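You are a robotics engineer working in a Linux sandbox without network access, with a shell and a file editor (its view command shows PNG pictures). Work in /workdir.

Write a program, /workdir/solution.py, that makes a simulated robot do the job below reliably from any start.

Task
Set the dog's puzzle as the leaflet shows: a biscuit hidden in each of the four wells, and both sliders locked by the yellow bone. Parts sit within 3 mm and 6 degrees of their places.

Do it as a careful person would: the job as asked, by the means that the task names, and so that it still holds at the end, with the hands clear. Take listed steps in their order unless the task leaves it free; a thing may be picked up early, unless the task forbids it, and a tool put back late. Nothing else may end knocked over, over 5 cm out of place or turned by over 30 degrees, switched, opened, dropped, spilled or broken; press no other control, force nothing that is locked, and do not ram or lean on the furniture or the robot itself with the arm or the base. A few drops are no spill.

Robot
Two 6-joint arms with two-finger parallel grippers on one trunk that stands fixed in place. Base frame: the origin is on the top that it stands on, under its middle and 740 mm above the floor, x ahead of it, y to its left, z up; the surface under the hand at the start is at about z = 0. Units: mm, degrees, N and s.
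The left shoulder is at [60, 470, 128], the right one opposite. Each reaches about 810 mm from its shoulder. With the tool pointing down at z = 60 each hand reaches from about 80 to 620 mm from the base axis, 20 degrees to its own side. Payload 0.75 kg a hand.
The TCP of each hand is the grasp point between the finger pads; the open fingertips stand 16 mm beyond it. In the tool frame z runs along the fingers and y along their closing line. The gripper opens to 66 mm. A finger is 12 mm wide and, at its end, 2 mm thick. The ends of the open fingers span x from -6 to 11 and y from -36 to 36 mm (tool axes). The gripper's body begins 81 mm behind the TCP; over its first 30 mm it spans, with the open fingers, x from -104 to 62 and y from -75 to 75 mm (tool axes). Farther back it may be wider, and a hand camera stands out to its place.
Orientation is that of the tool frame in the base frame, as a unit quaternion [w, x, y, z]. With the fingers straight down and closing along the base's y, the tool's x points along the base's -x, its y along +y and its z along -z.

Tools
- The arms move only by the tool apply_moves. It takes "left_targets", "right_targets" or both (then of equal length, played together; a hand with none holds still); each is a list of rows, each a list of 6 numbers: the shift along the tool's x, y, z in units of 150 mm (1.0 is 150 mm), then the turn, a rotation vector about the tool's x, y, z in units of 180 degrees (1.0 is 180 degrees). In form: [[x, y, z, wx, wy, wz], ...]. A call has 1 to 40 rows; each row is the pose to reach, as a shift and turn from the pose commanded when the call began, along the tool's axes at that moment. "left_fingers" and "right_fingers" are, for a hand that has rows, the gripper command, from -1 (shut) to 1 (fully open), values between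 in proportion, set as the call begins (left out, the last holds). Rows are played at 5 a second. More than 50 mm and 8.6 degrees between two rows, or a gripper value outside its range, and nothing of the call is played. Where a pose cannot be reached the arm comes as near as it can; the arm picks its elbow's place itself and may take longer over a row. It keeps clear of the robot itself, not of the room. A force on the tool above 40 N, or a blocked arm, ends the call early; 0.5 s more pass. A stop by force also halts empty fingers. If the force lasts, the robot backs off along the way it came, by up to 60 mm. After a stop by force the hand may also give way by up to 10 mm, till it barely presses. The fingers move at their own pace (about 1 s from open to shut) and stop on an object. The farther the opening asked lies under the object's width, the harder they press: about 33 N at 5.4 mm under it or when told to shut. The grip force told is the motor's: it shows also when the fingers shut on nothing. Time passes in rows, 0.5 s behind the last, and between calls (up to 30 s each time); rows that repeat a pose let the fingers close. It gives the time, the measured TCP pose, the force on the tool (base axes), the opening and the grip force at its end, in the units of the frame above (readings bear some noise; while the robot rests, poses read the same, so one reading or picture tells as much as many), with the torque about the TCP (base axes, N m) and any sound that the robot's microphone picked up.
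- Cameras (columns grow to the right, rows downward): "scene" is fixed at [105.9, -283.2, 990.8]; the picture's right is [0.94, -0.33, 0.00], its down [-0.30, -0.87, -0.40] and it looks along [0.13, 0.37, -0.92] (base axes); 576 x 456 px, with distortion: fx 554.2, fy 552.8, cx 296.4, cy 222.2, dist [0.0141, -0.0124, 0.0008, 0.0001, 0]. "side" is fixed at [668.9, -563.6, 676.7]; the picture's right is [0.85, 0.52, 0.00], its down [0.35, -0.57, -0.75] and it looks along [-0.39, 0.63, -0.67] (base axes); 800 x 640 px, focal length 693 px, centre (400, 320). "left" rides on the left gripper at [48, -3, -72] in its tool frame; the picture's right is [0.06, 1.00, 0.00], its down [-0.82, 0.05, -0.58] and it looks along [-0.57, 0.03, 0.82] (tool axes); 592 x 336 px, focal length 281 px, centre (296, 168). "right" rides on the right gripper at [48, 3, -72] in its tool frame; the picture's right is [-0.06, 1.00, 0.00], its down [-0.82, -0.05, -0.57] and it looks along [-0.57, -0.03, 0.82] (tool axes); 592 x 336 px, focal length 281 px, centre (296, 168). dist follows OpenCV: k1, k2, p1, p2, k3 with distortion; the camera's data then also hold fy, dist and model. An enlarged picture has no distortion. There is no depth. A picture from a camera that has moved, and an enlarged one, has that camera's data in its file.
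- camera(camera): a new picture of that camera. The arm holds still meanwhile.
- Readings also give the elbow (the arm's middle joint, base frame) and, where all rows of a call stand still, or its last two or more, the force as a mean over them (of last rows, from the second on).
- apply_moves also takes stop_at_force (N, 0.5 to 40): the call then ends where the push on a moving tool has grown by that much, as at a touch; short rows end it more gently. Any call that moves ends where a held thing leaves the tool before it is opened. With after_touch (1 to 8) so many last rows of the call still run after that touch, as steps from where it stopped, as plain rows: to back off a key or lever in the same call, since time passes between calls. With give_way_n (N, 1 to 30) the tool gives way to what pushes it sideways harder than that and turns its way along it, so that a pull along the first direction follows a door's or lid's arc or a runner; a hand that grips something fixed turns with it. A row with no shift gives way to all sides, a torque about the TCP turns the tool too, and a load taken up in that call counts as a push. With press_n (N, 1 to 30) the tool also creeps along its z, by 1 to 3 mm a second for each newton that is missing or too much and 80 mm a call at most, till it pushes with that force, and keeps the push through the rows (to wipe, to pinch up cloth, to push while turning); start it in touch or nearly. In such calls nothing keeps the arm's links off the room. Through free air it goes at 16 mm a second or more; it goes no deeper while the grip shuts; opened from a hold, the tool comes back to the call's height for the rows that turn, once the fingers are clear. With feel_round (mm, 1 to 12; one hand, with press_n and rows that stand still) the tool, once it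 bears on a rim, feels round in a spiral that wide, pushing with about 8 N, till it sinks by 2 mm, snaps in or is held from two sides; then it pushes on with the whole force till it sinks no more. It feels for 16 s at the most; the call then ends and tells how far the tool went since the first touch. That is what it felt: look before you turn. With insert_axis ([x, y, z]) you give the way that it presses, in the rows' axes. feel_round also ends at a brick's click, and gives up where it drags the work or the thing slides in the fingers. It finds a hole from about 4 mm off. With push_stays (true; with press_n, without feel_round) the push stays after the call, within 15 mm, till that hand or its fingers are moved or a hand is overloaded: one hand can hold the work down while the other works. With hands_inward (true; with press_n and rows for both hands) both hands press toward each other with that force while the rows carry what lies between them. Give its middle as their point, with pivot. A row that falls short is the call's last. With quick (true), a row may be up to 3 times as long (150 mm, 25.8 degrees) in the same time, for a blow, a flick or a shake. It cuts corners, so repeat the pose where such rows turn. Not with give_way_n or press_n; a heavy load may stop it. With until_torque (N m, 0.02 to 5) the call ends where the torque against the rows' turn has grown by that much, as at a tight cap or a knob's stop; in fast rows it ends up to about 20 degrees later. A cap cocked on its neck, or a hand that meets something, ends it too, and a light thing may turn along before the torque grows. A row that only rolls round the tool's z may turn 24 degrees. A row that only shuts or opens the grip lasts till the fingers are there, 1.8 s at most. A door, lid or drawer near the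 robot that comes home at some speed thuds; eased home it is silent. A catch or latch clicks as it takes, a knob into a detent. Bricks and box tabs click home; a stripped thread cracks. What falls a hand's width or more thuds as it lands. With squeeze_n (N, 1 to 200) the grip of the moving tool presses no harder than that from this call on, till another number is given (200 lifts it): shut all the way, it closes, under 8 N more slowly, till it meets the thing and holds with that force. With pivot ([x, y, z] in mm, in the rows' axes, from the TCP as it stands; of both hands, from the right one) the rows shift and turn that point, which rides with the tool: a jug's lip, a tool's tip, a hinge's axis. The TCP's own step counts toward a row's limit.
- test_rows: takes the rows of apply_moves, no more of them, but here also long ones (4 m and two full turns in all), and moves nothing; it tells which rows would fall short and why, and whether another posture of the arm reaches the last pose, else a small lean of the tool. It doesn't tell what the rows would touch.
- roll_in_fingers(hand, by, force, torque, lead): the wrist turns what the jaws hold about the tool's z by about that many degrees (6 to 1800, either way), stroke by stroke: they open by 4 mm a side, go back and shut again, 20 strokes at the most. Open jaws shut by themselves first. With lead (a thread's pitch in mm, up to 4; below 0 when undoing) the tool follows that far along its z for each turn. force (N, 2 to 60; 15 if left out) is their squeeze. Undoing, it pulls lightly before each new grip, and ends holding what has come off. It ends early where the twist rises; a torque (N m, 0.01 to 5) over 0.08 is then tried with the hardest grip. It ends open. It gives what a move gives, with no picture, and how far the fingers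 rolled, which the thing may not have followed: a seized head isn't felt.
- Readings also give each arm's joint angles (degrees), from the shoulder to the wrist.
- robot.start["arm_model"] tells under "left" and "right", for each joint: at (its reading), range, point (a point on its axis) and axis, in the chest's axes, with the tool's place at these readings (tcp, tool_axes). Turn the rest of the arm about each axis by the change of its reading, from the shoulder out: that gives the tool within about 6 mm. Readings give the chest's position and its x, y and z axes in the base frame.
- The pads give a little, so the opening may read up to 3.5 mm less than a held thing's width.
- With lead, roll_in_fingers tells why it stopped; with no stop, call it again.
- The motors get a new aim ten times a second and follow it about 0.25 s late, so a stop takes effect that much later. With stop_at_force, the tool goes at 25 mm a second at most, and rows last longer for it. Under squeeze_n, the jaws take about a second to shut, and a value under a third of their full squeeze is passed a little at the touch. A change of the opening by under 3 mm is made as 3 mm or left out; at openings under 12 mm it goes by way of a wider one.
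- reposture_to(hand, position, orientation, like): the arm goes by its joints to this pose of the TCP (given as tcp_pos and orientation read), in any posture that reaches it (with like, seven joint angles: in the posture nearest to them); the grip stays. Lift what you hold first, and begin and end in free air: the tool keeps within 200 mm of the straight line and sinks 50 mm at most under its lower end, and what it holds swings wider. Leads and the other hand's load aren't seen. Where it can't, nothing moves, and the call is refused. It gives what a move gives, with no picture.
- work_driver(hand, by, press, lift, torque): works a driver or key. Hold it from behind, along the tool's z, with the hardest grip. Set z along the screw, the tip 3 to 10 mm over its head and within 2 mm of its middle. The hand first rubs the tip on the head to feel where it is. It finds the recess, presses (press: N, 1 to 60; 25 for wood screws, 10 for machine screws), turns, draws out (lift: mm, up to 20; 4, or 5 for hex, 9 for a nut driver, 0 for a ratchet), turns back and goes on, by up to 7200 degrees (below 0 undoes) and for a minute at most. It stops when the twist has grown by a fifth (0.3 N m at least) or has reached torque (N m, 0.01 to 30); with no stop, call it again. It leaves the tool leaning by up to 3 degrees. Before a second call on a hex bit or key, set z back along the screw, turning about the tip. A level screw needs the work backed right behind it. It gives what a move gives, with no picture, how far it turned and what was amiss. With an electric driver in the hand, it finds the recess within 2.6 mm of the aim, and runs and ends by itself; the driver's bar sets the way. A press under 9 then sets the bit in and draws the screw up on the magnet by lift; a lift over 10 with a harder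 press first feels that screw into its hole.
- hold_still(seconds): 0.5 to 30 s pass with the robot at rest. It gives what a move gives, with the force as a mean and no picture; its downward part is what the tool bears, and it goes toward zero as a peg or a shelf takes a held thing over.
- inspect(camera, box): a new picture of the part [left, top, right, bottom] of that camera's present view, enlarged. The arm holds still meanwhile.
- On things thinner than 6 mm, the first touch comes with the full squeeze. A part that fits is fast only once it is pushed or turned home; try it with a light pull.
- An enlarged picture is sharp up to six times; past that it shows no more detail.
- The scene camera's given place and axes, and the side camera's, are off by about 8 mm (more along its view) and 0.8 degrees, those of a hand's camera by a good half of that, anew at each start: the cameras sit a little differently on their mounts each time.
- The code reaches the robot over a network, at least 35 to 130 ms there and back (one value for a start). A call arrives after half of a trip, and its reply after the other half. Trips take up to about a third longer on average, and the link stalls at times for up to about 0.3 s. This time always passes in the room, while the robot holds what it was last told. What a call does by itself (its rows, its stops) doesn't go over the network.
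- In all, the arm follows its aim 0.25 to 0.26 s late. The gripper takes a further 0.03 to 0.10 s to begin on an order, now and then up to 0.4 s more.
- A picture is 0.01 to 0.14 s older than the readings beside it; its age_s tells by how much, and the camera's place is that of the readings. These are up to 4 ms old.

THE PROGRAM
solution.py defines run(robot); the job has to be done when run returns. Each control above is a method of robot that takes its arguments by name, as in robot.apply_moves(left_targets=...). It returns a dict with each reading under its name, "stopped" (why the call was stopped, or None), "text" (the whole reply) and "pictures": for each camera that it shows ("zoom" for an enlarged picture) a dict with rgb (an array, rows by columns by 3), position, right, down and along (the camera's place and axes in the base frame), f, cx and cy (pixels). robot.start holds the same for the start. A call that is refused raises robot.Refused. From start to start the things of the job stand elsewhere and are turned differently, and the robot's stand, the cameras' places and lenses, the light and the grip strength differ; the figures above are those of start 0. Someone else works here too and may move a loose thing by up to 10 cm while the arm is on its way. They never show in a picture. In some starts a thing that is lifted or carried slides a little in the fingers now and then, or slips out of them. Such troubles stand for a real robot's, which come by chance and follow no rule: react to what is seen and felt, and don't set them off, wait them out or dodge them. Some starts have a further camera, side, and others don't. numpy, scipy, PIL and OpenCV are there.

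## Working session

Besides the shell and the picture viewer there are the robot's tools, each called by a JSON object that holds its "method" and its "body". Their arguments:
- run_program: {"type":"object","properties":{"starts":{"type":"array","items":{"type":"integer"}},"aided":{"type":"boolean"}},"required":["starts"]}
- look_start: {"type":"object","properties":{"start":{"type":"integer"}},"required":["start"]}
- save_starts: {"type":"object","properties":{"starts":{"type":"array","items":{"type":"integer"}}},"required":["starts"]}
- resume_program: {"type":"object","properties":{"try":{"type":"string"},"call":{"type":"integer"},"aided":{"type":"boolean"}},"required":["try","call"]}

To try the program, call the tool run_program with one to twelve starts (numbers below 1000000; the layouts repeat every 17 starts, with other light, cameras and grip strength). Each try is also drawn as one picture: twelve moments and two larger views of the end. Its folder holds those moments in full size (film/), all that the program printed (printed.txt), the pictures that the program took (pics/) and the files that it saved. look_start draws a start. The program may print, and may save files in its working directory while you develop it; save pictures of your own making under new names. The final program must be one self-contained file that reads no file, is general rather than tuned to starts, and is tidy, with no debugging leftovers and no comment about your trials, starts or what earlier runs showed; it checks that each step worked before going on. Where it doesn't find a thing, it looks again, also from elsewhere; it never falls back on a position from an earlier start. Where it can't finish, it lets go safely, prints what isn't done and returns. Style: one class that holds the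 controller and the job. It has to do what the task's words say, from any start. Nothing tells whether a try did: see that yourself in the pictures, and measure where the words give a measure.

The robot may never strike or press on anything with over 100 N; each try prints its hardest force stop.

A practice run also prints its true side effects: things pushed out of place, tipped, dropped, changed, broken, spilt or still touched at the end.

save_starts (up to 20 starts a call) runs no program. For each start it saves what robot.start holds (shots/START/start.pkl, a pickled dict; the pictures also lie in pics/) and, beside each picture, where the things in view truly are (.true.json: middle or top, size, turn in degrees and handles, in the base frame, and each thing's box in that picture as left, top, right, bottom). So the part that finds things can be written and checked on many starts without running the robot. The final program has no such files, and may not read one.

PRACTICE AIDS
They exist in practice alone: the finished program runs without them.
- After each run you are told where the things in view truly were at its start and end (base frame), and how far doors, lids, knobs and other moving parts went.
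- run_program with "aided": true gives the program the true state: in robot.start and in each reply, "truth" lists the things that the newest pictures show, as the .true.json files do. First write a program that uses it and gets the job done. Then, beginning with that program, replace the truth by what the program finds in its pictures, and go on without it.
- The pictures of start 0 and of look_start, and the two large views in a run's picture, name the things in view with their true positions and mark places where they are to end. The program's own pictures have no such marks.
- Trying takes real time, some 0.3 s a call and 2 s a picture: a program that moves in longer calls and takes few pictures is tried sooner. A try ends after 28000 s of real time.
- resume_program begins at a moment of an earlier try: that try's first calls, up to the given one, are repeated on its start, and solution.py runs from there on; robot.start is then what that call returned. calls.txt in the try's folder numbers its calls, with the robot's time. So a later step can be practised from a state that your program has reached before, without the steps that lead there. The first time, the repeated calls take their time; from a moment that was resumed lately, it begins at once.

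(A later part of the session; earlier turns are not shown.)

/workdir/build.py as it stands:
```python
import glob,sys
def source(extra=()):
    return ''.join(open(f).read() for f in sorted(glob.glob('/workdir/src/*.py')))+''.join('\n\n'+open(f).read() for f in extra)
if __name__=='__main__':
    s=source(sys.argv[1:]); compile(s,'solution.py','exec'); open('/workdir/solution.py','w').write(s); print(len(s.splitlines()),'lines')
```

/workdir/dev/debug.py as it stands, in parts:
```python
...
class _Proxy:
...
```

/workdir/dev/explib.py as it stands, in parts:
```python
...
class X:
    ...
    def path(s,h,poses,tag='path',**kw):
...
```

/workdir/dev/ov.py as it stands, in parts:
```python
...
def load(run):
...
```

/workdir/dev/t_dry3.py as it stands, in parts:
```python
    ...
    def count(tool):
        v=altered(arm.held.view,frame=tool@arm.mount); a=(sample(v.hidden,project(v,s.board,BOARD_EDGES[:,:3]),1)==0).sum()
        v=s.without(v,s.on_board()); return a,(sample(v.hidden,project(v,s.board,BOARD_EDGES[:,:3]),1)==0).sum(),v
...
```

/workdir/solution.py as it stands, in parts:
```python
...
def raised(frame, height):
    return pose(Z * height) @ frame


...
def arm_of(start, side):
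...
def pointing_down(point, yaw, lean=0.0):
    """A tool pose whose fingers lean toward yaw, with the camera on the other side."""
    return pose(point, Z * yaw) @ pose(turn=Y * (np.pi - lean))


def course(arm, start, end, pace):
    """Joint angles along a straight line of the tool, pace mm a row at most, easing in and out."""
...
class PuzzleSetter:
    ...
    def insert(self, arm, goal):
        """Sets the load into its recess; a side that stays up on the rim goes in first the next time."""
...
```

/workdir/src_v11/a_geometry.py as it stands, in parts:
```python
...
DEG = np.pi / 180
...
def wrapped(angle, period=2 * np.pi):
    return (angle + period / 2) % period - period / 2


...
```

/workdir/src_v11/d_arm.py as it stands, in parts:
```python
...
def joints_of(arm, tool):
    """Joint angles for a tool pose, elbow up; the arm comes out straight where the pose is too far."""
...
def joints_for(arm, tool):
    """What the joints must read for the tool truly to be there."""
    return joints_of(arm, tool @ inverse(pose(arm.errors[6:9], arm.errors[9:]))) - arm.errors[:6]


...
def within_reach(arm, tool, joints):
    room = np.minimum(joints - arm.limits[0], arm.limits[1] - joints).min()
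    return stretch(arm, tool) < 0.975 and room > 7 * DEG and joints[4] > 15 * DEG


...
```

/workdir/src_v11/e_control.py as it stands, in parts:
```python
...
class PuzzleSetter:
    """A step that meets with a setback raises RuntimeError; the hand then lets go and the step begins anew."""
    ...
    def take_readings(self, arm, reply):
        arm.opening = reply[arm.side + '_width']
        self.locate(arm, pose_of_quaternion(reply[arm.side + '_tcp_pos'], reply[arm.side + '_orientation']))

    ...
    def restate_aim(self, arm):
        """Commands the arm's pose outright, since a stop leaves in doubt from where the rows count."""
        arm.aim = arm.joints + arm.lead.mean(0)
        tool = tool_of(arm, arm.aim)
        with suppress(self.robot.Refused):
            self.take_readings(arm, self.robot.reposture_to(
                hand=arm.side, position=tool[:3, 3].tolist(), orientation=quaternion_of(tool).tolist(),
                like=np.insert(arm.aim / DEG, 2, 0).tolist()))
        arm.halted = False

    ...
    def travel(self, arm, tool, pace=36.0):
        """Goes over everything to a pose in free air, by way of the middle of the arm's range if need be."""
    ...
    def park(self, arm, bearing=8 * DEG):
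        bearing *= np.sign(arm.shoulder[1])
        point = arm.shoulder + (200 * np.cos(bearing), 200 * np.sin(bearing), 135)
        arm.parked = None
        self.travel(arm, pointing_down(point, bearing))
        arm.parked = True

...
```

View /workdir/runs/042_start160/film.png

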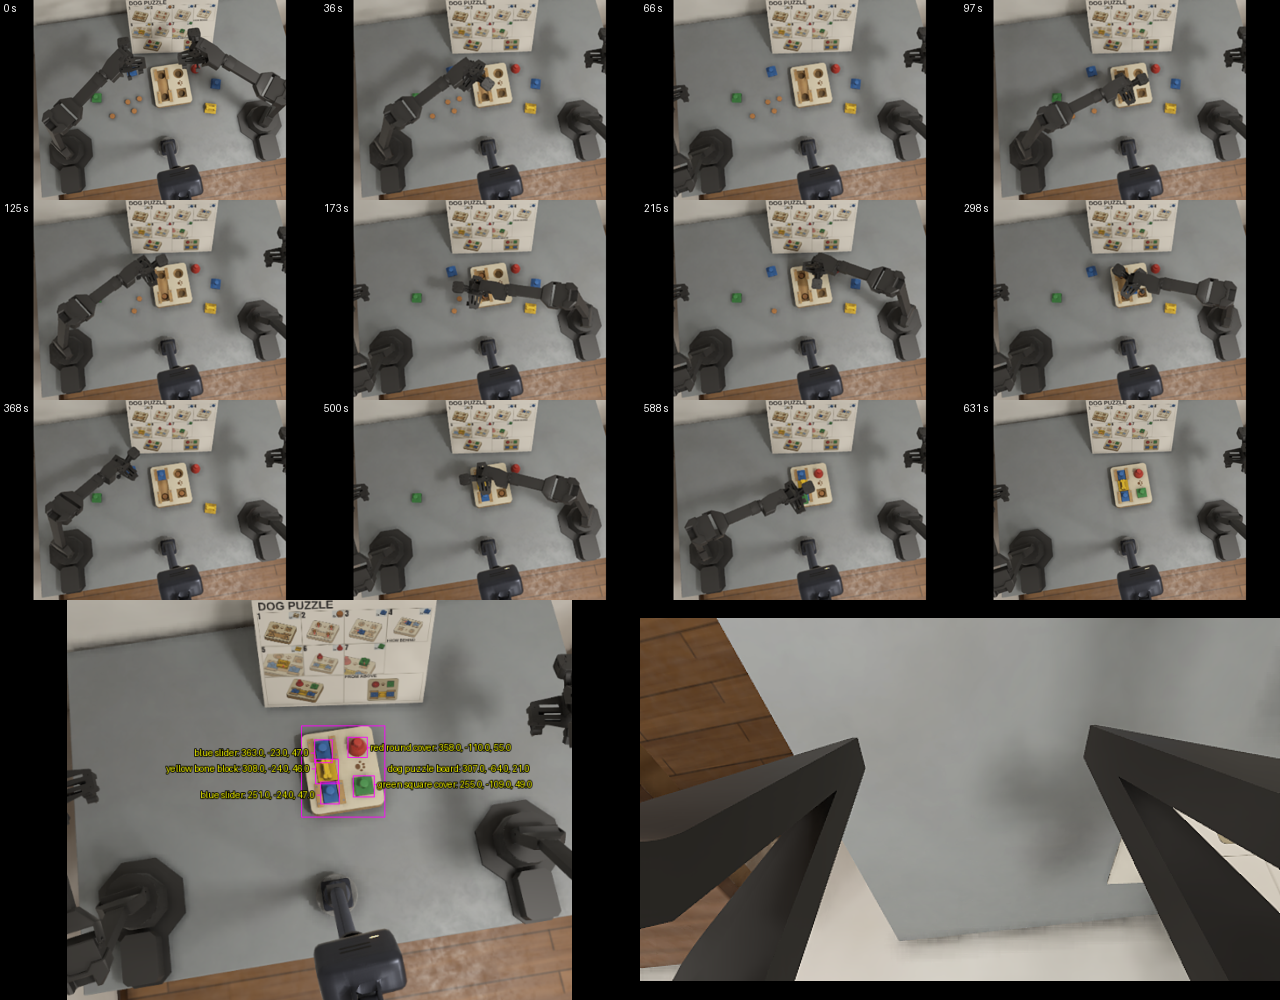

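```bash
cd /workdir; cat src/d_arm.py; sed -n 355,364p runs/042_start160/calls.txt | cut -c1-400
```

```text
# ---------------------------------------------------------------- the arms

JOINTS = [0, 1, 3, 4, 5, 6]
AXES = np.array([-Z, Y, Y, -X, Y, -X])
FLANGE = pose(turn=Y * np.pi / 2)
FULL_OPENING = 66.0
STIFFNESS = np.array([43, 265, 227, 10.4, 37, 10.4]) * 1000
# How far a joint's aim leads the joint while it turns backward and forward, and the least turn worth asking for.
USUAL_LEAD = np.array([[-0.12, -2.1, -0.45, -0.15, -1.15, -0.2], [0.12, 0.4, 0.9, 0.15, -0.55, 0.2]]) * DEG
LEAST_TURN = np.array([0.05, 0.25, 0.12, 0.15, 0.12, 0.3]) * DEG
# Spread of the errors in an arm's readings: one offset for each joint, then a shift and a turn of the tool.
ERROR_SPREAD = np.r_[np.array([1.5, 0.35, 0.4, 3, 1.5, 2.5]) * DEG, 1.2, 0.3, 0.5, np.full(3, 0.25 * DEG)]


def arm_of(start, side):
    model = start['arm_model'][side]
    points = np.array(model['point'])[JOINTS] + start['chest position']
    at, shoulder = np.array(model['at'])[JOINTS] * DEG, points[1]
    upper, fore, outward = points[2] - shoulder, points[4] - points[2], np.cross(model['axis'][1], Z)
    rise, slope = np.arctan2(upper[2], upper @ outward), np.arctan2(fore[2], fore @ outward)
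    return Record(side=side, shoulder=shoulder, upper=np.linalg.norm(upper), fore=np.linalg.norm(fore),
                  hand=np.linalg.norm(np.array(model['tcp']) + start['chest position'] - points[4]),
                  zero=np.array([0, -rise - at[1], rise - slope - at[2], 0, 0, 0]),
                  limits=np.array([model['range'][i] for i in JOINTS]).T * DEG, errors=np.zeros(12),
                  lead=USUAL_LEAD.copy(), held=None, parked=False, halted=False)


def links(arm, joints):
    frames = [pose(arm.shoulder)]
    for length, axis, angle in zip((0, 0, arm.upper, arm.fore, 0, 0), AXES, joints + arm.zero):
        frames.append(frames[-1] @ pose(X * length, axis * angle))
    return frames[1:] + [frames[-1] @ pose(X * arm.hand) @ FLANGE]


def tool_of(arm, joints):
    return links(arm, joints)[-1]


def stretch(arm, tool):
    return np.linalg.norm(tool[:3, 3] - arm.hand * tool[:3, 2] - arm.shoulder) / (arm.upper + arm.fore)


def joints_of(arm, tool):
    """Joint angles for a tool pose, elbow up; the arm comes out straight where the pose is too far."""
    x, y, z = tool[:3, 3] - arm.hand * tool[:3, 2] - arm.shoulder
    span, bearing, pitch = np.sqrt(x * x + y * y + z * z), np.arctan2(y, x), np.arctan2(z, np.hypot(x, y))
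    rise, slope = (pitch + s * np.arccos(np.clip((a * a + span * span - b * b) / (2 * a * span), -1, 1))
                   for s, a, b in ((1, arm.upper, arm.fore), (-1, arm.fore, arm.upper)))
    wrist = rotation(Y * slope) @ rotation(-Z * bearing) @ tool[:3, :3] @ FLANGE[:3, :3].T
    return np.array([-bearing, -rise, rise - slope, -np.arctan2(wrist[1, 0], -wrist[2, 0]),
                     np.arccos(np.clip(wrist[0, 0], -1, 1)), -np.arctan2(wrist[0, 1], wrist[0, 2])]) - arm.zero


def true_tool(arm, read_joints, errors):
    return tool_of(arm, read_joints + errors[:6]) @ pose(errors[6:9], errors[9:])


def joints_for(arm, tool):
    """What the joints must read for the tool truly to be there."""
    return joints_of(arm, tool @ inverse(pose(arm.errors[6:9], arm.errors[9:]))) - arm.errors[:6]


def jacobian_of(arm, joints, point):
    frames = np.array(links(arm, joints + arm.errors[:6])[:6])
    axes = np.einsum('nij,nj->ni', frames[:, :3, :3], AXES)
    return np.vstack([np.cross(axes, point - frames[:, :3, 3]).T, axes.T])


def within_reach(arm, tool, joints):
    room = np.minimum(joints - arm.limits[0], arm.limits[1] - joints).min()
    return stretch(arm, tool) < 0.975 and room > 7 * DEG and joints[4] > 15 * DEG


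def drawn_in(arm, tool):
    """The pose itself, or the nearest one toward the shoulder that the arm reaches."""
    while stretch(arm, tool) > 0.975:
        tool = pose(3 * unit(arm.shoulder + arm.hand * tool[:3, 2] - tool[:3, 3])) @ tool
    return tool


def pointing_down(point, yaw, lean=0.0):
    """A tool pose whose fingers lean toward yaw, with the camera on the other side."""
    return pose(point, Z * yaw) @ pose(turn=Y * (np.pi - lean))


def course(arm, start, end, pace):
    """Joint angles along a straight line of the tool, pace mm a row at most, easing in and out."""
    first, last = tool_of(arm, start)[:3, 3], tool_of(arm, end)[:3, 3]
    length = max(np.linalg.norm(last - first), 260 * abs(end - start).max())
    count = max(2, int(np.ceil(1.3 * length / pace)))
    path = []
    for share in np.arange(1, count) / count:
        share -= 0.3 * np.sin(2 * np.pi * share) / (2 * np.pi)
        joints = start + (end - start) * share
        tool, point = tool_of(arm, joints), first + (last - first) * share
        swing = wrapped(np.angle(complex(*(point - arm.shoulder)[:2]) / complex(*(tool[:3, 3] - arm.shoulder)[:2])))
        tool = pose(turn=Z * swing) @ tool
        tool[:3, 3] = point
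        path.append(joints + wrapped(joints_of(arm, tool) - joints))
    return path + [end]


def short_steps(arm, start, end):
    """Joint angles that lead to end in steps no longer than a row may be."""
    gap, middle = difference(tool_of(arm, start), tool_of(arm, end)), (start + end) / 2
    if np.linalg.norm(gap[:3]) < 48 and np.linalg.norm(gap[3:]) < 8.3 * DEG:
        return [end]
    return short_steps(arm, start, middle) + short_steps(arm, middle, end)


def calibrated(arms, sightings, board):
    """Both arms' reading errors and the board's pose that best explain the sightings (arm, joints, fit in the tool)."""
    def solve(moved_at):
        spread = np.r_[ERROR_SPREAD, ERROR_SPREAD, 40, 40, 5 * DEG, 60, 60, 20 * DEG]

        def board_of(values, index):
            x, y, yaw = values[24:27] + values[27:] * (index >= moved_at)
            return board @ pose((x, y, 0), Z * yaw)

        def misses(values):
            rows = [values / spread]
            for index, (arm, joints, fit) in enumerate(sightings):
                errors = values[:12] if arm is arms[0] else values[12:24]
                miss = difference(true_tool(arm, joints, errors) @ fit.pose, board_of(values, index))
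                noise = 2 * fit.doubt + np.diag(np.square(spread_of(0.4, 0.4, 0.1, 0.12)))
                rows.append(np.linalg.solve(np.linalg.cholesky(noise), miss))
            return np.concatenate(rows)

        values = np.zeros(len(spread))
        for _ in range(4):
            now = misses(values)
            slopes = np.array([(misses(values + step) - now) * 1000 for step in np.diag(spread) / 1000]).T
            values -= spread * np.linalg.lstsq(slopes, now, rcond=None)[0]
        return np.square(misses(values)).sum(), values, board_of(values, len(sightings) - 1)

    best = solve(len(sightings))
    if best[0] > 15 * len(sightings):
        best = min([best] + [solve(index) for index in range(1, len(sightings))], key=lambda result: result[0])
    return best[1][:24].reshape(2, 12), best[2]


# ---------------------------------------------------------------- room to move

NEARBY = np.vstack([0 * Z, turned(((1.5, 0), (3, 0), (4.5, 0)), count=8)])


def hand_points(opening):
    """Points on the gripper in the tool frame, each with the room that it needs."""
    fingers = [(x, s * (opening / 2 + y), FINGERTIP - h, 2 + 0.08 * h) for s in (1, -1) for h in (0, 6, 12, 25, 45, 66)
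               for x in (7.7 + 0.192 * h, -2.3 - 0.36 * h) for y in (0.1 * h, 1.6 + 0.463 * h)]
    body = np.vstack([grid((-35, 15, 62), (-75, -38, 0, 38, 75), (-81, -140), (10,)),
                      grid((-112, -72), (-24, 0, 24), (-84, -135), (10,)), [(0, 0, -200, 55)]])
    return np.vstack([fingers, body])


OPEN_HAND = hand_points(FULL_OPENING)


def post_distance(points, posts):
    """Distance of each point from the nearest of some upright cylinders (x, y, radius, height)."""
    posts = np.array(posts)
    beside = np.linalg.norm(points[:, None, :2] - posts[:, :2], axis=2) - posts[:, 2]
    return np.maximum(beside, points[:, None, 2] - posts[:, 3]).min(1)


def board_distance(points, board):
    x, y, z = transform(inverse(board), points).T
    distance = np.maximum(np.maximum(abs(x) - 105, abs(y) - 92), z - RAIL_TOP)
    near = distance < 6
    if near.any():
        dx, dy, _ = NEARBY.T
        over = z[near, None] - board_height(x[near, None] + dx, y[near, None] + dy)
        distance[near] = np.minimum(np.maximum(np.hypot(dx, dy), over).min(1), 6)
    return distance


def leaflet_distance(points, leaflet):
    x, y, z = transform(inverse(leaflet), points).T
    before_face = (z * LEAFLET_TOP[1] - y * LEAFLET_TOP[2]) / np.linalg.norm(LEAFLET_TOP)
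    return np.max([abs(x) - LEAFLET_HALF, before_face, y - LEAFLET_DEPTH, z - LEAFLET_TOP[2]], axis=0) - 8
355 450.3 s camera
356 452.8 s apply_moves
357 453.5 s apply_moves
358 454.5 s apply_moves
359 458.8 s reposture_to
360 463.7 s apply_moves
361 465.1 s apply_moves
362 470.3 s reposture_to
363 472.7 s apply_moves
364 472.7 s camera
```

```bash
cd /workdir; python3 - <<'E'
import pickle,glob,numpy as np
f=sorted(glob.glob('shots/*/start.pkl'))[0]
s=pickle.load(open(f,'rb')); print(s['arm_model']['left']['range'], s['arm_model']['right']['range'])
E
python3 - <<'E'
p='/workdir/src/d_arm.py'; s=open(p).read()
old="        path.append(joints + wrapped(joints_of(arm, tool) - joints))\n"
new="        joints += wrapped(joints_of(arm, tool) - joints)\n        path.append(np.clip(joints, arm.limits[0] + 4 * DEG, arm.limits[1] - 4 * DEG))\n"
assert s.count(old)==1; open(p,'w').write(s.replace(old,new))
E
cat dev/t_dry.py | head -40; grep -l "NOTE SHORT" runs/0[34]*/trace.txt | head -20; grep -h "NOTE SHORT" runs/0[34]*/trace.txt | cut -c1-170 | head
```

```text
[[-175.0, 175.0], [-104.0, 70.0], [0.0, 0.0], [2.0, 178.0], [-175.0, 175.0], [-105.0, 126.0], [-175.0, 175.0]] [[-175.0, 175.0], [-104.0, 70.0], [0.0, 0.0], [2.0, 178.0], [-175.0, 175.0], [-105.0, 126.0], [-175.0, 175.0]]
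import sys,pickle,glob,io,contextlib,collections,time,traceback
sys.path.insert(0,'/workdir')
from solution import *
import solution as S
import json
STARTS=[pickle.load(open(f'/workdir/shots/{n}/start.pkl','rb')) for n in range(17)]
def known(n):
    T={}
    for f in glob.glob(f'/workdir/shots/{n}/pics/*.true.json'):
        t=json.load(open(f)); t=t if isinstance(t,list) else t['things']
        for x in t: T[(x['name'],tuple(x['centre']))]=x
    P=lambda x:pose((*x['centre'][:2],0),Z*x['yaw']*DEG)
    board=next(P(x) for x in T.values() if 'board' in x['name'])
    leaf=next((P(x)@pose((0,-96.5,0)) for x in T.values() if 'leaflet' in x['name']),pose((-85,0,0),Z*np.pi/2))
    return board,leaf,[Part(k,P(x)) for k in KINDS for x in T.values() if k.name.split()[0] in x['name']]
def layout(rng,arms):
    while True:
        board=pose((rng.uniform(190,390),rng.uniform(-150,240),0),Z*rng.uniform(-np.pi,np.pi))
        if board_distance(np.zeros((1,3)),board)[0]<85: continue
        if rng.random()<.75: leaf=pose((rng.uniform(410,590),rng.uniform(-190,190),0),Z*(-90+rng.uniform(-20,20))*DEG)
        else: leaf=pose((-85,rng.uniform(-30,30),0),Z*(90+rng.uniform(-5,5))*DEG)
        if leaflet_distance(transform(board,BOARD_SOLID),leaf).min()<65: continue
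        parts=[]
        for kind in KINDS:
            for _ in range(kind.count):
                for _ in range(300):
                    p=np.array([[rng.uniform(-35,510),rng.uniform(-430,400),0]])
                    d=min(np.linalg.norm(p[0,:2]-a.shoulder[:2]) for a in arms)
                    if not 160<d<635 or np.linalg.norm(p)<max(114,80+kind.radius) or np.linalg.norm(p)>640: continue
                    if board_distance(p,board)[0]<kind.radius+25 or board_distance(p,board)[0]<50: continue
                    if leaflet_distance(p,leaf)[0]<kind.radius+35: continue
                    if any(np.linalg.norm(p[0,:2]-q.pose[:2,3])<max(54,kind.radius+q.kind.radius+22) for q in parts): continue
                    parts.append(Part(kind,pose(p[0],Z*rng.uniform(-np.pi,np.pi)))); break
        if len(parts)==9: return board,leaf,parts
class Dry(PuzzleSetter):
    def __init__(s,seed):
        rng=np.random.default_rng(seed); st=STARTS[seed%len(STARTS)]
        super().__init__(Record(start=st)); s.rng=rng
        s.tb,s.tl,s.tp=known(seed%17) if seed>=17000 else layout(rng,s.arms); s.plans=[]; s.least=(99,''); s.log=[]; s.rows=0
        for a in s.arms:
runs/032_start10/trace.txt
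runs/042_start160/trace.txt
 484  654.5 NOTE SHORT ["row 2 (row 2: the arm would meet the robot's body; short by 4.0 mm and 0.0 degrees)"]
 360  463.7 NOTE SHORT ['row 22 (row 22: joint 4 at its end (1 is at the shoulder); short by 10.0 mm and 6.0 degrees)']
```

```bash
cd /workdir; cat > dev/t_lim.py <<'E'
import sys,pickle; sys.path.insert(0,'/workdir'); sys.path.insert(0,'/workdir/dev')
import solution as S
from solution import *
st=pickle.load(open('/workdir/shots/7/start.pkl','rb'))
class U(pickle.Unpickler):
    def find_class(s,m,n):
        return getattr(S,n) if hasattr(S,n) and not m.startswith('numpy') else super().find_class(m,n)
L=U(open('/workdir/runs/042_start160/looks.pkl','rb')).load()
e=[l for l in L if l['call']==355][0]
arm=arm_of(st,'right'); print(arm.limits/DEG, arm.zero/DEG, arm.shoulder, arm.upper, arm.fore, arm.hand)
tool=raised(e['tool'],75); a=joints_of(arm,tool); print(a/DEG)
b=-8*DEG; p=arm.shoulder+(200*np.cos(b),200*np.sin(b),135); z=joints_of(arm,pointing_down(p,b)); print(z/DEG)
for j in course(arm,a,z,36): print(np.round(j/DEG))
E
python3 dev/t_lim.py; ls runs/042_start160; grep -n "360" runs/042_start160/calls.txt
```

```text
[[-175. -104.    2. -175. -105. -175.]
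 [ 175.   70.  178.  175.  126.  175.]] [  0.         -78.76748413 -11.23696158   0.           0.
   0.        ] [  59.8 -470.   127.9] 305.8711166488265 300.0149996250188 199.80563055129355
[-58.67253427 -14.15445434 129.00068938 -10.18098483  67.77025109
 108.66278181]
[ 8.00000000e+00 -2.96584028e+01  1.11110617e+02  3.83984629e-31
  9.85522318e+01 -6.32644606e-15]
[-57. -16. 130. -10.  69. 105.]
[-55. -18. 130.  -9.  71. 100.]
[-53. -20. 130.  -9.  72.  96.]
[-50. -23. 131.  -8.  74.  90.]
[-47. -25. 131.  -8.  76.  84.]
[-43. -27. 131.  -7.  79.  78.]
[-39. -30. 130.  -6.  81.  71.]
[-34. -32. 129.  -6.  84.  63.]
[-28. -33. 128.  -5.  86.  55.]
[-23. -34. 127.  -4.  89.  47.]
[-17. -35. 125.  -4.  91.  40.]
[-12. -35. 123.  -3.  93.  32.]
[ -8. -34. 121.  -2.  94.  25.]
[ -3. -33. 119.  -2.  95.  19.]
[  0. -33. 117.  -1.  96.  14.]
[  3. -32. 115.  -1.  97.   9.]
[  6. -31. 113.  -0.  98.   4.]
[  8. -30. 111.   0.  99.  -0.]
calls.txt
film
film.png
looks.pkl
pics
printed.txt
solution.py
trace.txt
360:360 463.7 s apply_moves
```

```bash
cd /workdir/runs; for d in 0[234]*; do [ -f $d/calls.txt ] && awk -v d=$d '{ if ($4=="reposture_to") printf "%s call %s dt %.1f\n", d, $1, $2-p; p=$2 }' $d/calls.txt; done | tail -40; ls 042_start160/film; awk '$1>=355 && $1<=365' 042_start160/trace.txt | cut -c1-900
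```

```text
024_start2 call 218 dt 0.8
024_start2 call 239 dt 0.8
024_start2 call 259 dt 0.8
024_start2 call 274 dt 0.8
026_start81 call 84 dt 0.8
033_start95 call 181 dt 0.8
034_start96 call 62 dt 0.8
034_start96 call 76 dt 0.8
034_start96 call 92 dt 0.8
034_start96 call 131 dt 0.8
034_start96 call 145 dt 0.7
034_start96 call 180 dt 0.8
034_start96 call 193 dt 0.7
040_start144 call 606 dt 0.8
041_start151 call 354 dt 1.1
041_start151 call 393 dt 1.0
042_start160 call 359 dt 4.3
042_start160 call 362 dt 5.2
00_0s.png
01_36s.png
02_66s.png
03_97s.png
04_125s.png
05_173s.png
06_215s.png
07_298s.png
08_368s.png
09_500s.png
10_588s.png
11_631s.png
 355  450.2       fit bone share 0.93 n 64 match 1.00 seen 0.94 [0.2 -0.1 -0.7 -0.3 0.0 -0.3]
 355  450.2   picked span 49.3 grip err [-0.1 -0.7 0.1 0.0 0.2 -0.1]
 356  452.8 STOPPED stopped in row 7 (right hand): the held thing left the tool; the commanded pose is now the measured one | t: 452.8 / left_tcp_pos: [258.7, 502.8, 269.0] / left_orientation: [-0.006, -0.075, 0.997, 0.016] / left_ft_force: [-1.0, -0.8, -2.7] / left_moment: [0.08, -0.25, 0.04] / left_width: 66.0 / left_gripper_force: 0.0 / left_joint angles: [-7.5, -28.8, 0.0, 109.4, -1.9, 100.0, 0.7] / left_elbow: [-32.0, 458.0, 420.0] / right_tcp_pos: [159.1, -238.4, 110.6] / right_orientation: [-0.019, 0.988, -0.133, -0.08] / right_ft_force: [0.1, -2.4, -0.8] / right_moment: [0.11, -0.15, -0.03] / right_width: 0.0 / right_gripper_force: 20.8 / right_joint angles: [59.4, -14.5, 0.0, 129.2, 10.1, 67.1, -109.4] / right_elbow: [50.9, -485.1, 432.9] / 
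 356  452.8 SETBACK in follow : the right hand was stopped: stopped in row 7 (right hand): the held thing left the tool; the commanded pose is now the measured one 
 359  458.8 NOTE restated; lead [0.2 -0.0 -0.5 -0.0 0.1 0.2] moved [-0.4 -2.3 0.3 1.0 0.1 -0.3]
 360  463.7 NOTE SHORT ['row 22 (row 22: joint 4 at its end (1 is at the shoulder); short by 10.0 mm and 6.0 degrees)']
 360  463.7 SETBACK in follow : the right hand was stopped: out of reach 
 362  470.3 NOTE restated; lead [0.3 0.3 -0.7 -0.2 0.2 0.2] moved [-1.9 0.1 0.5 0.5 -1.1 -0.6]
 363  472.7       travel 36 miss [4.5 1.1 -2.7] low 244 stretch 0.64
 365  472.7 SURVEY board [311.4 -64.6 -179.8] leaflet [494.0 -102.0 -98.0 1.3] ['ro[386 -209]', 'sq[309 317]', 'bo[154 -241]']
 365  472.7 PLAN bone right [154 -241] -> [0 -40]  yaw 270 lean 0 cost 3.1
```

```bash
cd /workdir; cp src_v11/d_arm.py src/d_arm.py; python3 - <<'E'
import pickle
s=pickle.load(open('shots/7/start.pkl','rb')); print([k for k in s]); print(s['right_joint angles'], type(s['right_joint angles']))
p='/workdir/src/e_control.py'; t=open(p).read()
old="""        arm.opening = reply[arm.side + '_width']
"""
new="""        arm.opening, arm.posture = reply[arm.side + '_width'], list(reply[arm.side + '_joint angles'])
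"""
assert t.count(old)==1; t=t.replace(old,new)
old="""                like=np.insert(arm.aim / DEG, 2, 0).tolist()))
"""
new="""                like=arm.posture))
"""
assert t.count(old)==1; t=t.replace(old,new)
open(p,'w').write(t)
E
python3 build.py dev/debug.py; grep -n "take_readings\|joint angles" src/*.py dev/t_dry.py
```

```text
['stopped', 'text', 't', 'left_tcp_pos', 'left_orientation', 'left_ft_force', 'left_moment', 'left_width', 'left_gripper_force', 'left_joint angles', 'left_elbow', 'right_tcp_pos', 'right_orientation', 'right_ft_force', 'right_moment', 'right_width', 'right_gripper_force', 'right_joint angles', 'right_elbow', 'chest position', 'chest axes', 'pictures', 'arm_model']
[38.8, -0.3, 0.0, 90.6, -0.1, 90.1, 38.8] <class 'list'>
2008 lines
src/e_control.py:28:            self.take_readings(arm, robot.start)
src/e_control.py:51:    def take_readings(self, arm, reply):
src/e_control.py:52:        arm.opening, arm.posture = reply[arm.side + '_width'], list(reply[arm.side + '_joint angles'])
src/e_control.py:69:            self.take_readings(arm, reply)
src/e_control.py:81:            self.take_readings(arm, self.robot.reposture_to(
```

```bash
cd /workdir; cat > dev/exp_restate.py <<'E'
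def run(robot):
    proxy=_Proxy(robot); s=PuzzleSetter(proxy)
    for arm in s.arms: s.park(arm)
    for arm in s.arms:
        g=np.sign(arm.shoulder[1])
        for x,y,yaw in ((160,240,165),(300,150,-100),(300,150,60),(200,300,-160),(350,250,0)):
            tool=pointing_down(np.array([x,g*y,150.]),-g*yaw*DEG,10*DEG)
            if not within_reach(arm,tool,joints_for(arm,tool)): continue
            s.travel(arm,tool); t=_T[0]; b=arm.posture; s.restate_aim(arm)
            print(arm.side,'dt %.1f'%(_T[0]-t),b,'->',arm.posture)
        s.park(arm)
E
python3 build.py dev/debug.py dev/exp_restate.py
```

```text
2021 lines
```

{"method": "run_program", "body": {"starts": [160], "aided": true}}

```text
start 160: the program ran to its end; ended at 93 s after 26 calls; force stops 0; side effects: none; picture: runs/043_start160/film.png
truly, at the start (base frame, mm): dog puzzle board middle [308.0, -64.0, 21.0], turned -180.0 degrees; dog biscuit middle [265.0, 106.0, 8.0], turned -91.0 degrees; dog biscuit middle [206.0, 140.0, 8.0], turned 158.0 degrees; dog biscuit middle [258.0, 166.0, 8.0], turned -132.0 degrees; dog biscuit middle [198.0, 251.0, 8.0], turned 165.0 degrees; blue slider middle [418.0, 126.0, 18.0], turned -173.0 degrees; blue slider middle [283.0, -294.0, 18.0], turned -17.0 degrees; yellow bone block middle [160.0, -241.0, 17.0], turned 74.0 degrees; red round cover middle [380.0, -206.0, 26.0], turned 110.0 degrees; green square cover middle [304.0, 319.0, 20.0], turned 172.0 degrees; leaflet middle [586.0, -112.0, 133.0], turned -97.0 degrees
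truly, at the end (base frame, mm): dog puzzle board middle [308.0, -64.0, 21.0], turned -180.0 degrees; dog biscuit middle [265.0, 106.0, 8.0], turned -91.0 degrees; dog biscuit middle [206.0, 140.0, 8.0], turned 158.0 degrees; dog biscuit middle [258.0, 166.0, 8.0], turned -132.0 degrees; dog biscuit middle [198.0, 251.0, 8.0], turned 165.0 degrees; blue slider middle [418.0, 126.0, 18.0], turned -173.0 degrees; blue slider middle [283.0, -294.0, 18.0], turned -17.0 degrees; yellow bone block middle [160.0, -241.0, 17.0], turned 74.0 degrees; red round cover middle [380.0, -206.0, 26.0], turned 110.0 degrees; green square cover middle [304.0, 319.0, 20.0], turned 172.0 degrees
left dt 0.8 [58.7, -16.6, 0.0, 123.7, 10.0, 76.6, -108.6] -> [58.8, -16.6, 0.0, 124.3, 9.9, 75.3, -108.7]
left dt 0.8 [55.3, 16.1, 0.0, 85.8, -4.2, 87.4, 155.3] -> [55.3, 16.1, 0.0, 86.0, -4.2, 86.9, 155.3]
left dt 0.8 [52.6, 3.4, 0.0, 102.6, 1.4, 64.3, -8.1] -> [52.6, 3.4, 0.0, 102.8, 1.4, 64.1, -8.1]
left dt 0.8 [46.5, -18.8, 0.0, 124.9, 4.3, 82.6, -154.3] -> [46.5, -19.0, 0.0, 125.0, 4.3, 82.4, -154.3]
left dt 0.7 [40.8, -2.1, 0.0, 108.1, -7.1, 66.2, 43.3] -> [40.8, -2.1, 0.0, 108.0, -7.1, 66.1, 43.4]
right dt 0.8 [59.0, -16.7, 0.0, 123.4, 9.7, 76.4, -108.3] -> [59.0, -16.7, 0.0, 123.3, 9.7, 75.8, -108.3]
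right dt 0.7 [55.2, 16.1, 0.0, 85.5, -4.3, 87.5, 155.6] -> [55.2, 16.1, 0.0, 85.5, -4.3, 87.3, 155.7]
right dt 0.8 [52.4, 3.7, 0.0, 102.5, 1.6, 64.4, -8.0] -> [52.4, 3.6, 0.0, 102.6, 1.5, 64.2, -8.0]
right dt 0.8 [46.4, -18.7, 0.0, 124.7, 4.5, 82.4, -154.8] -> [46.4, -18.8, 0.0, 124.7, 4.5, 82.4, -154.8]
right dt 0.8 [40.9, -1.9, 0.0, 107.8, -7.0, 66.4, 43.1] -> [40.9, -1.9, 0.0, 107.8, -7.0, 66.5, 43.4]
```

```bash
cd /workdir; python3 build.py; rm -rf src_v11; cp -r src src_v11; grep -n "truth\|open(\|pickle\|import " solution.py; awk 'length>120' solution.py | wc -l; md5sum solution.py
```

```text
1896 lines
5:from contextlib import suppress
6:from dataclasses import make_dataclass
7:from itertools import chain
8:from types import SimpleNamespace as Record
10:import cv2
11:import numpy as np
0
26e18bada06893a582bd4c263d9b6a4e  solution.py
```

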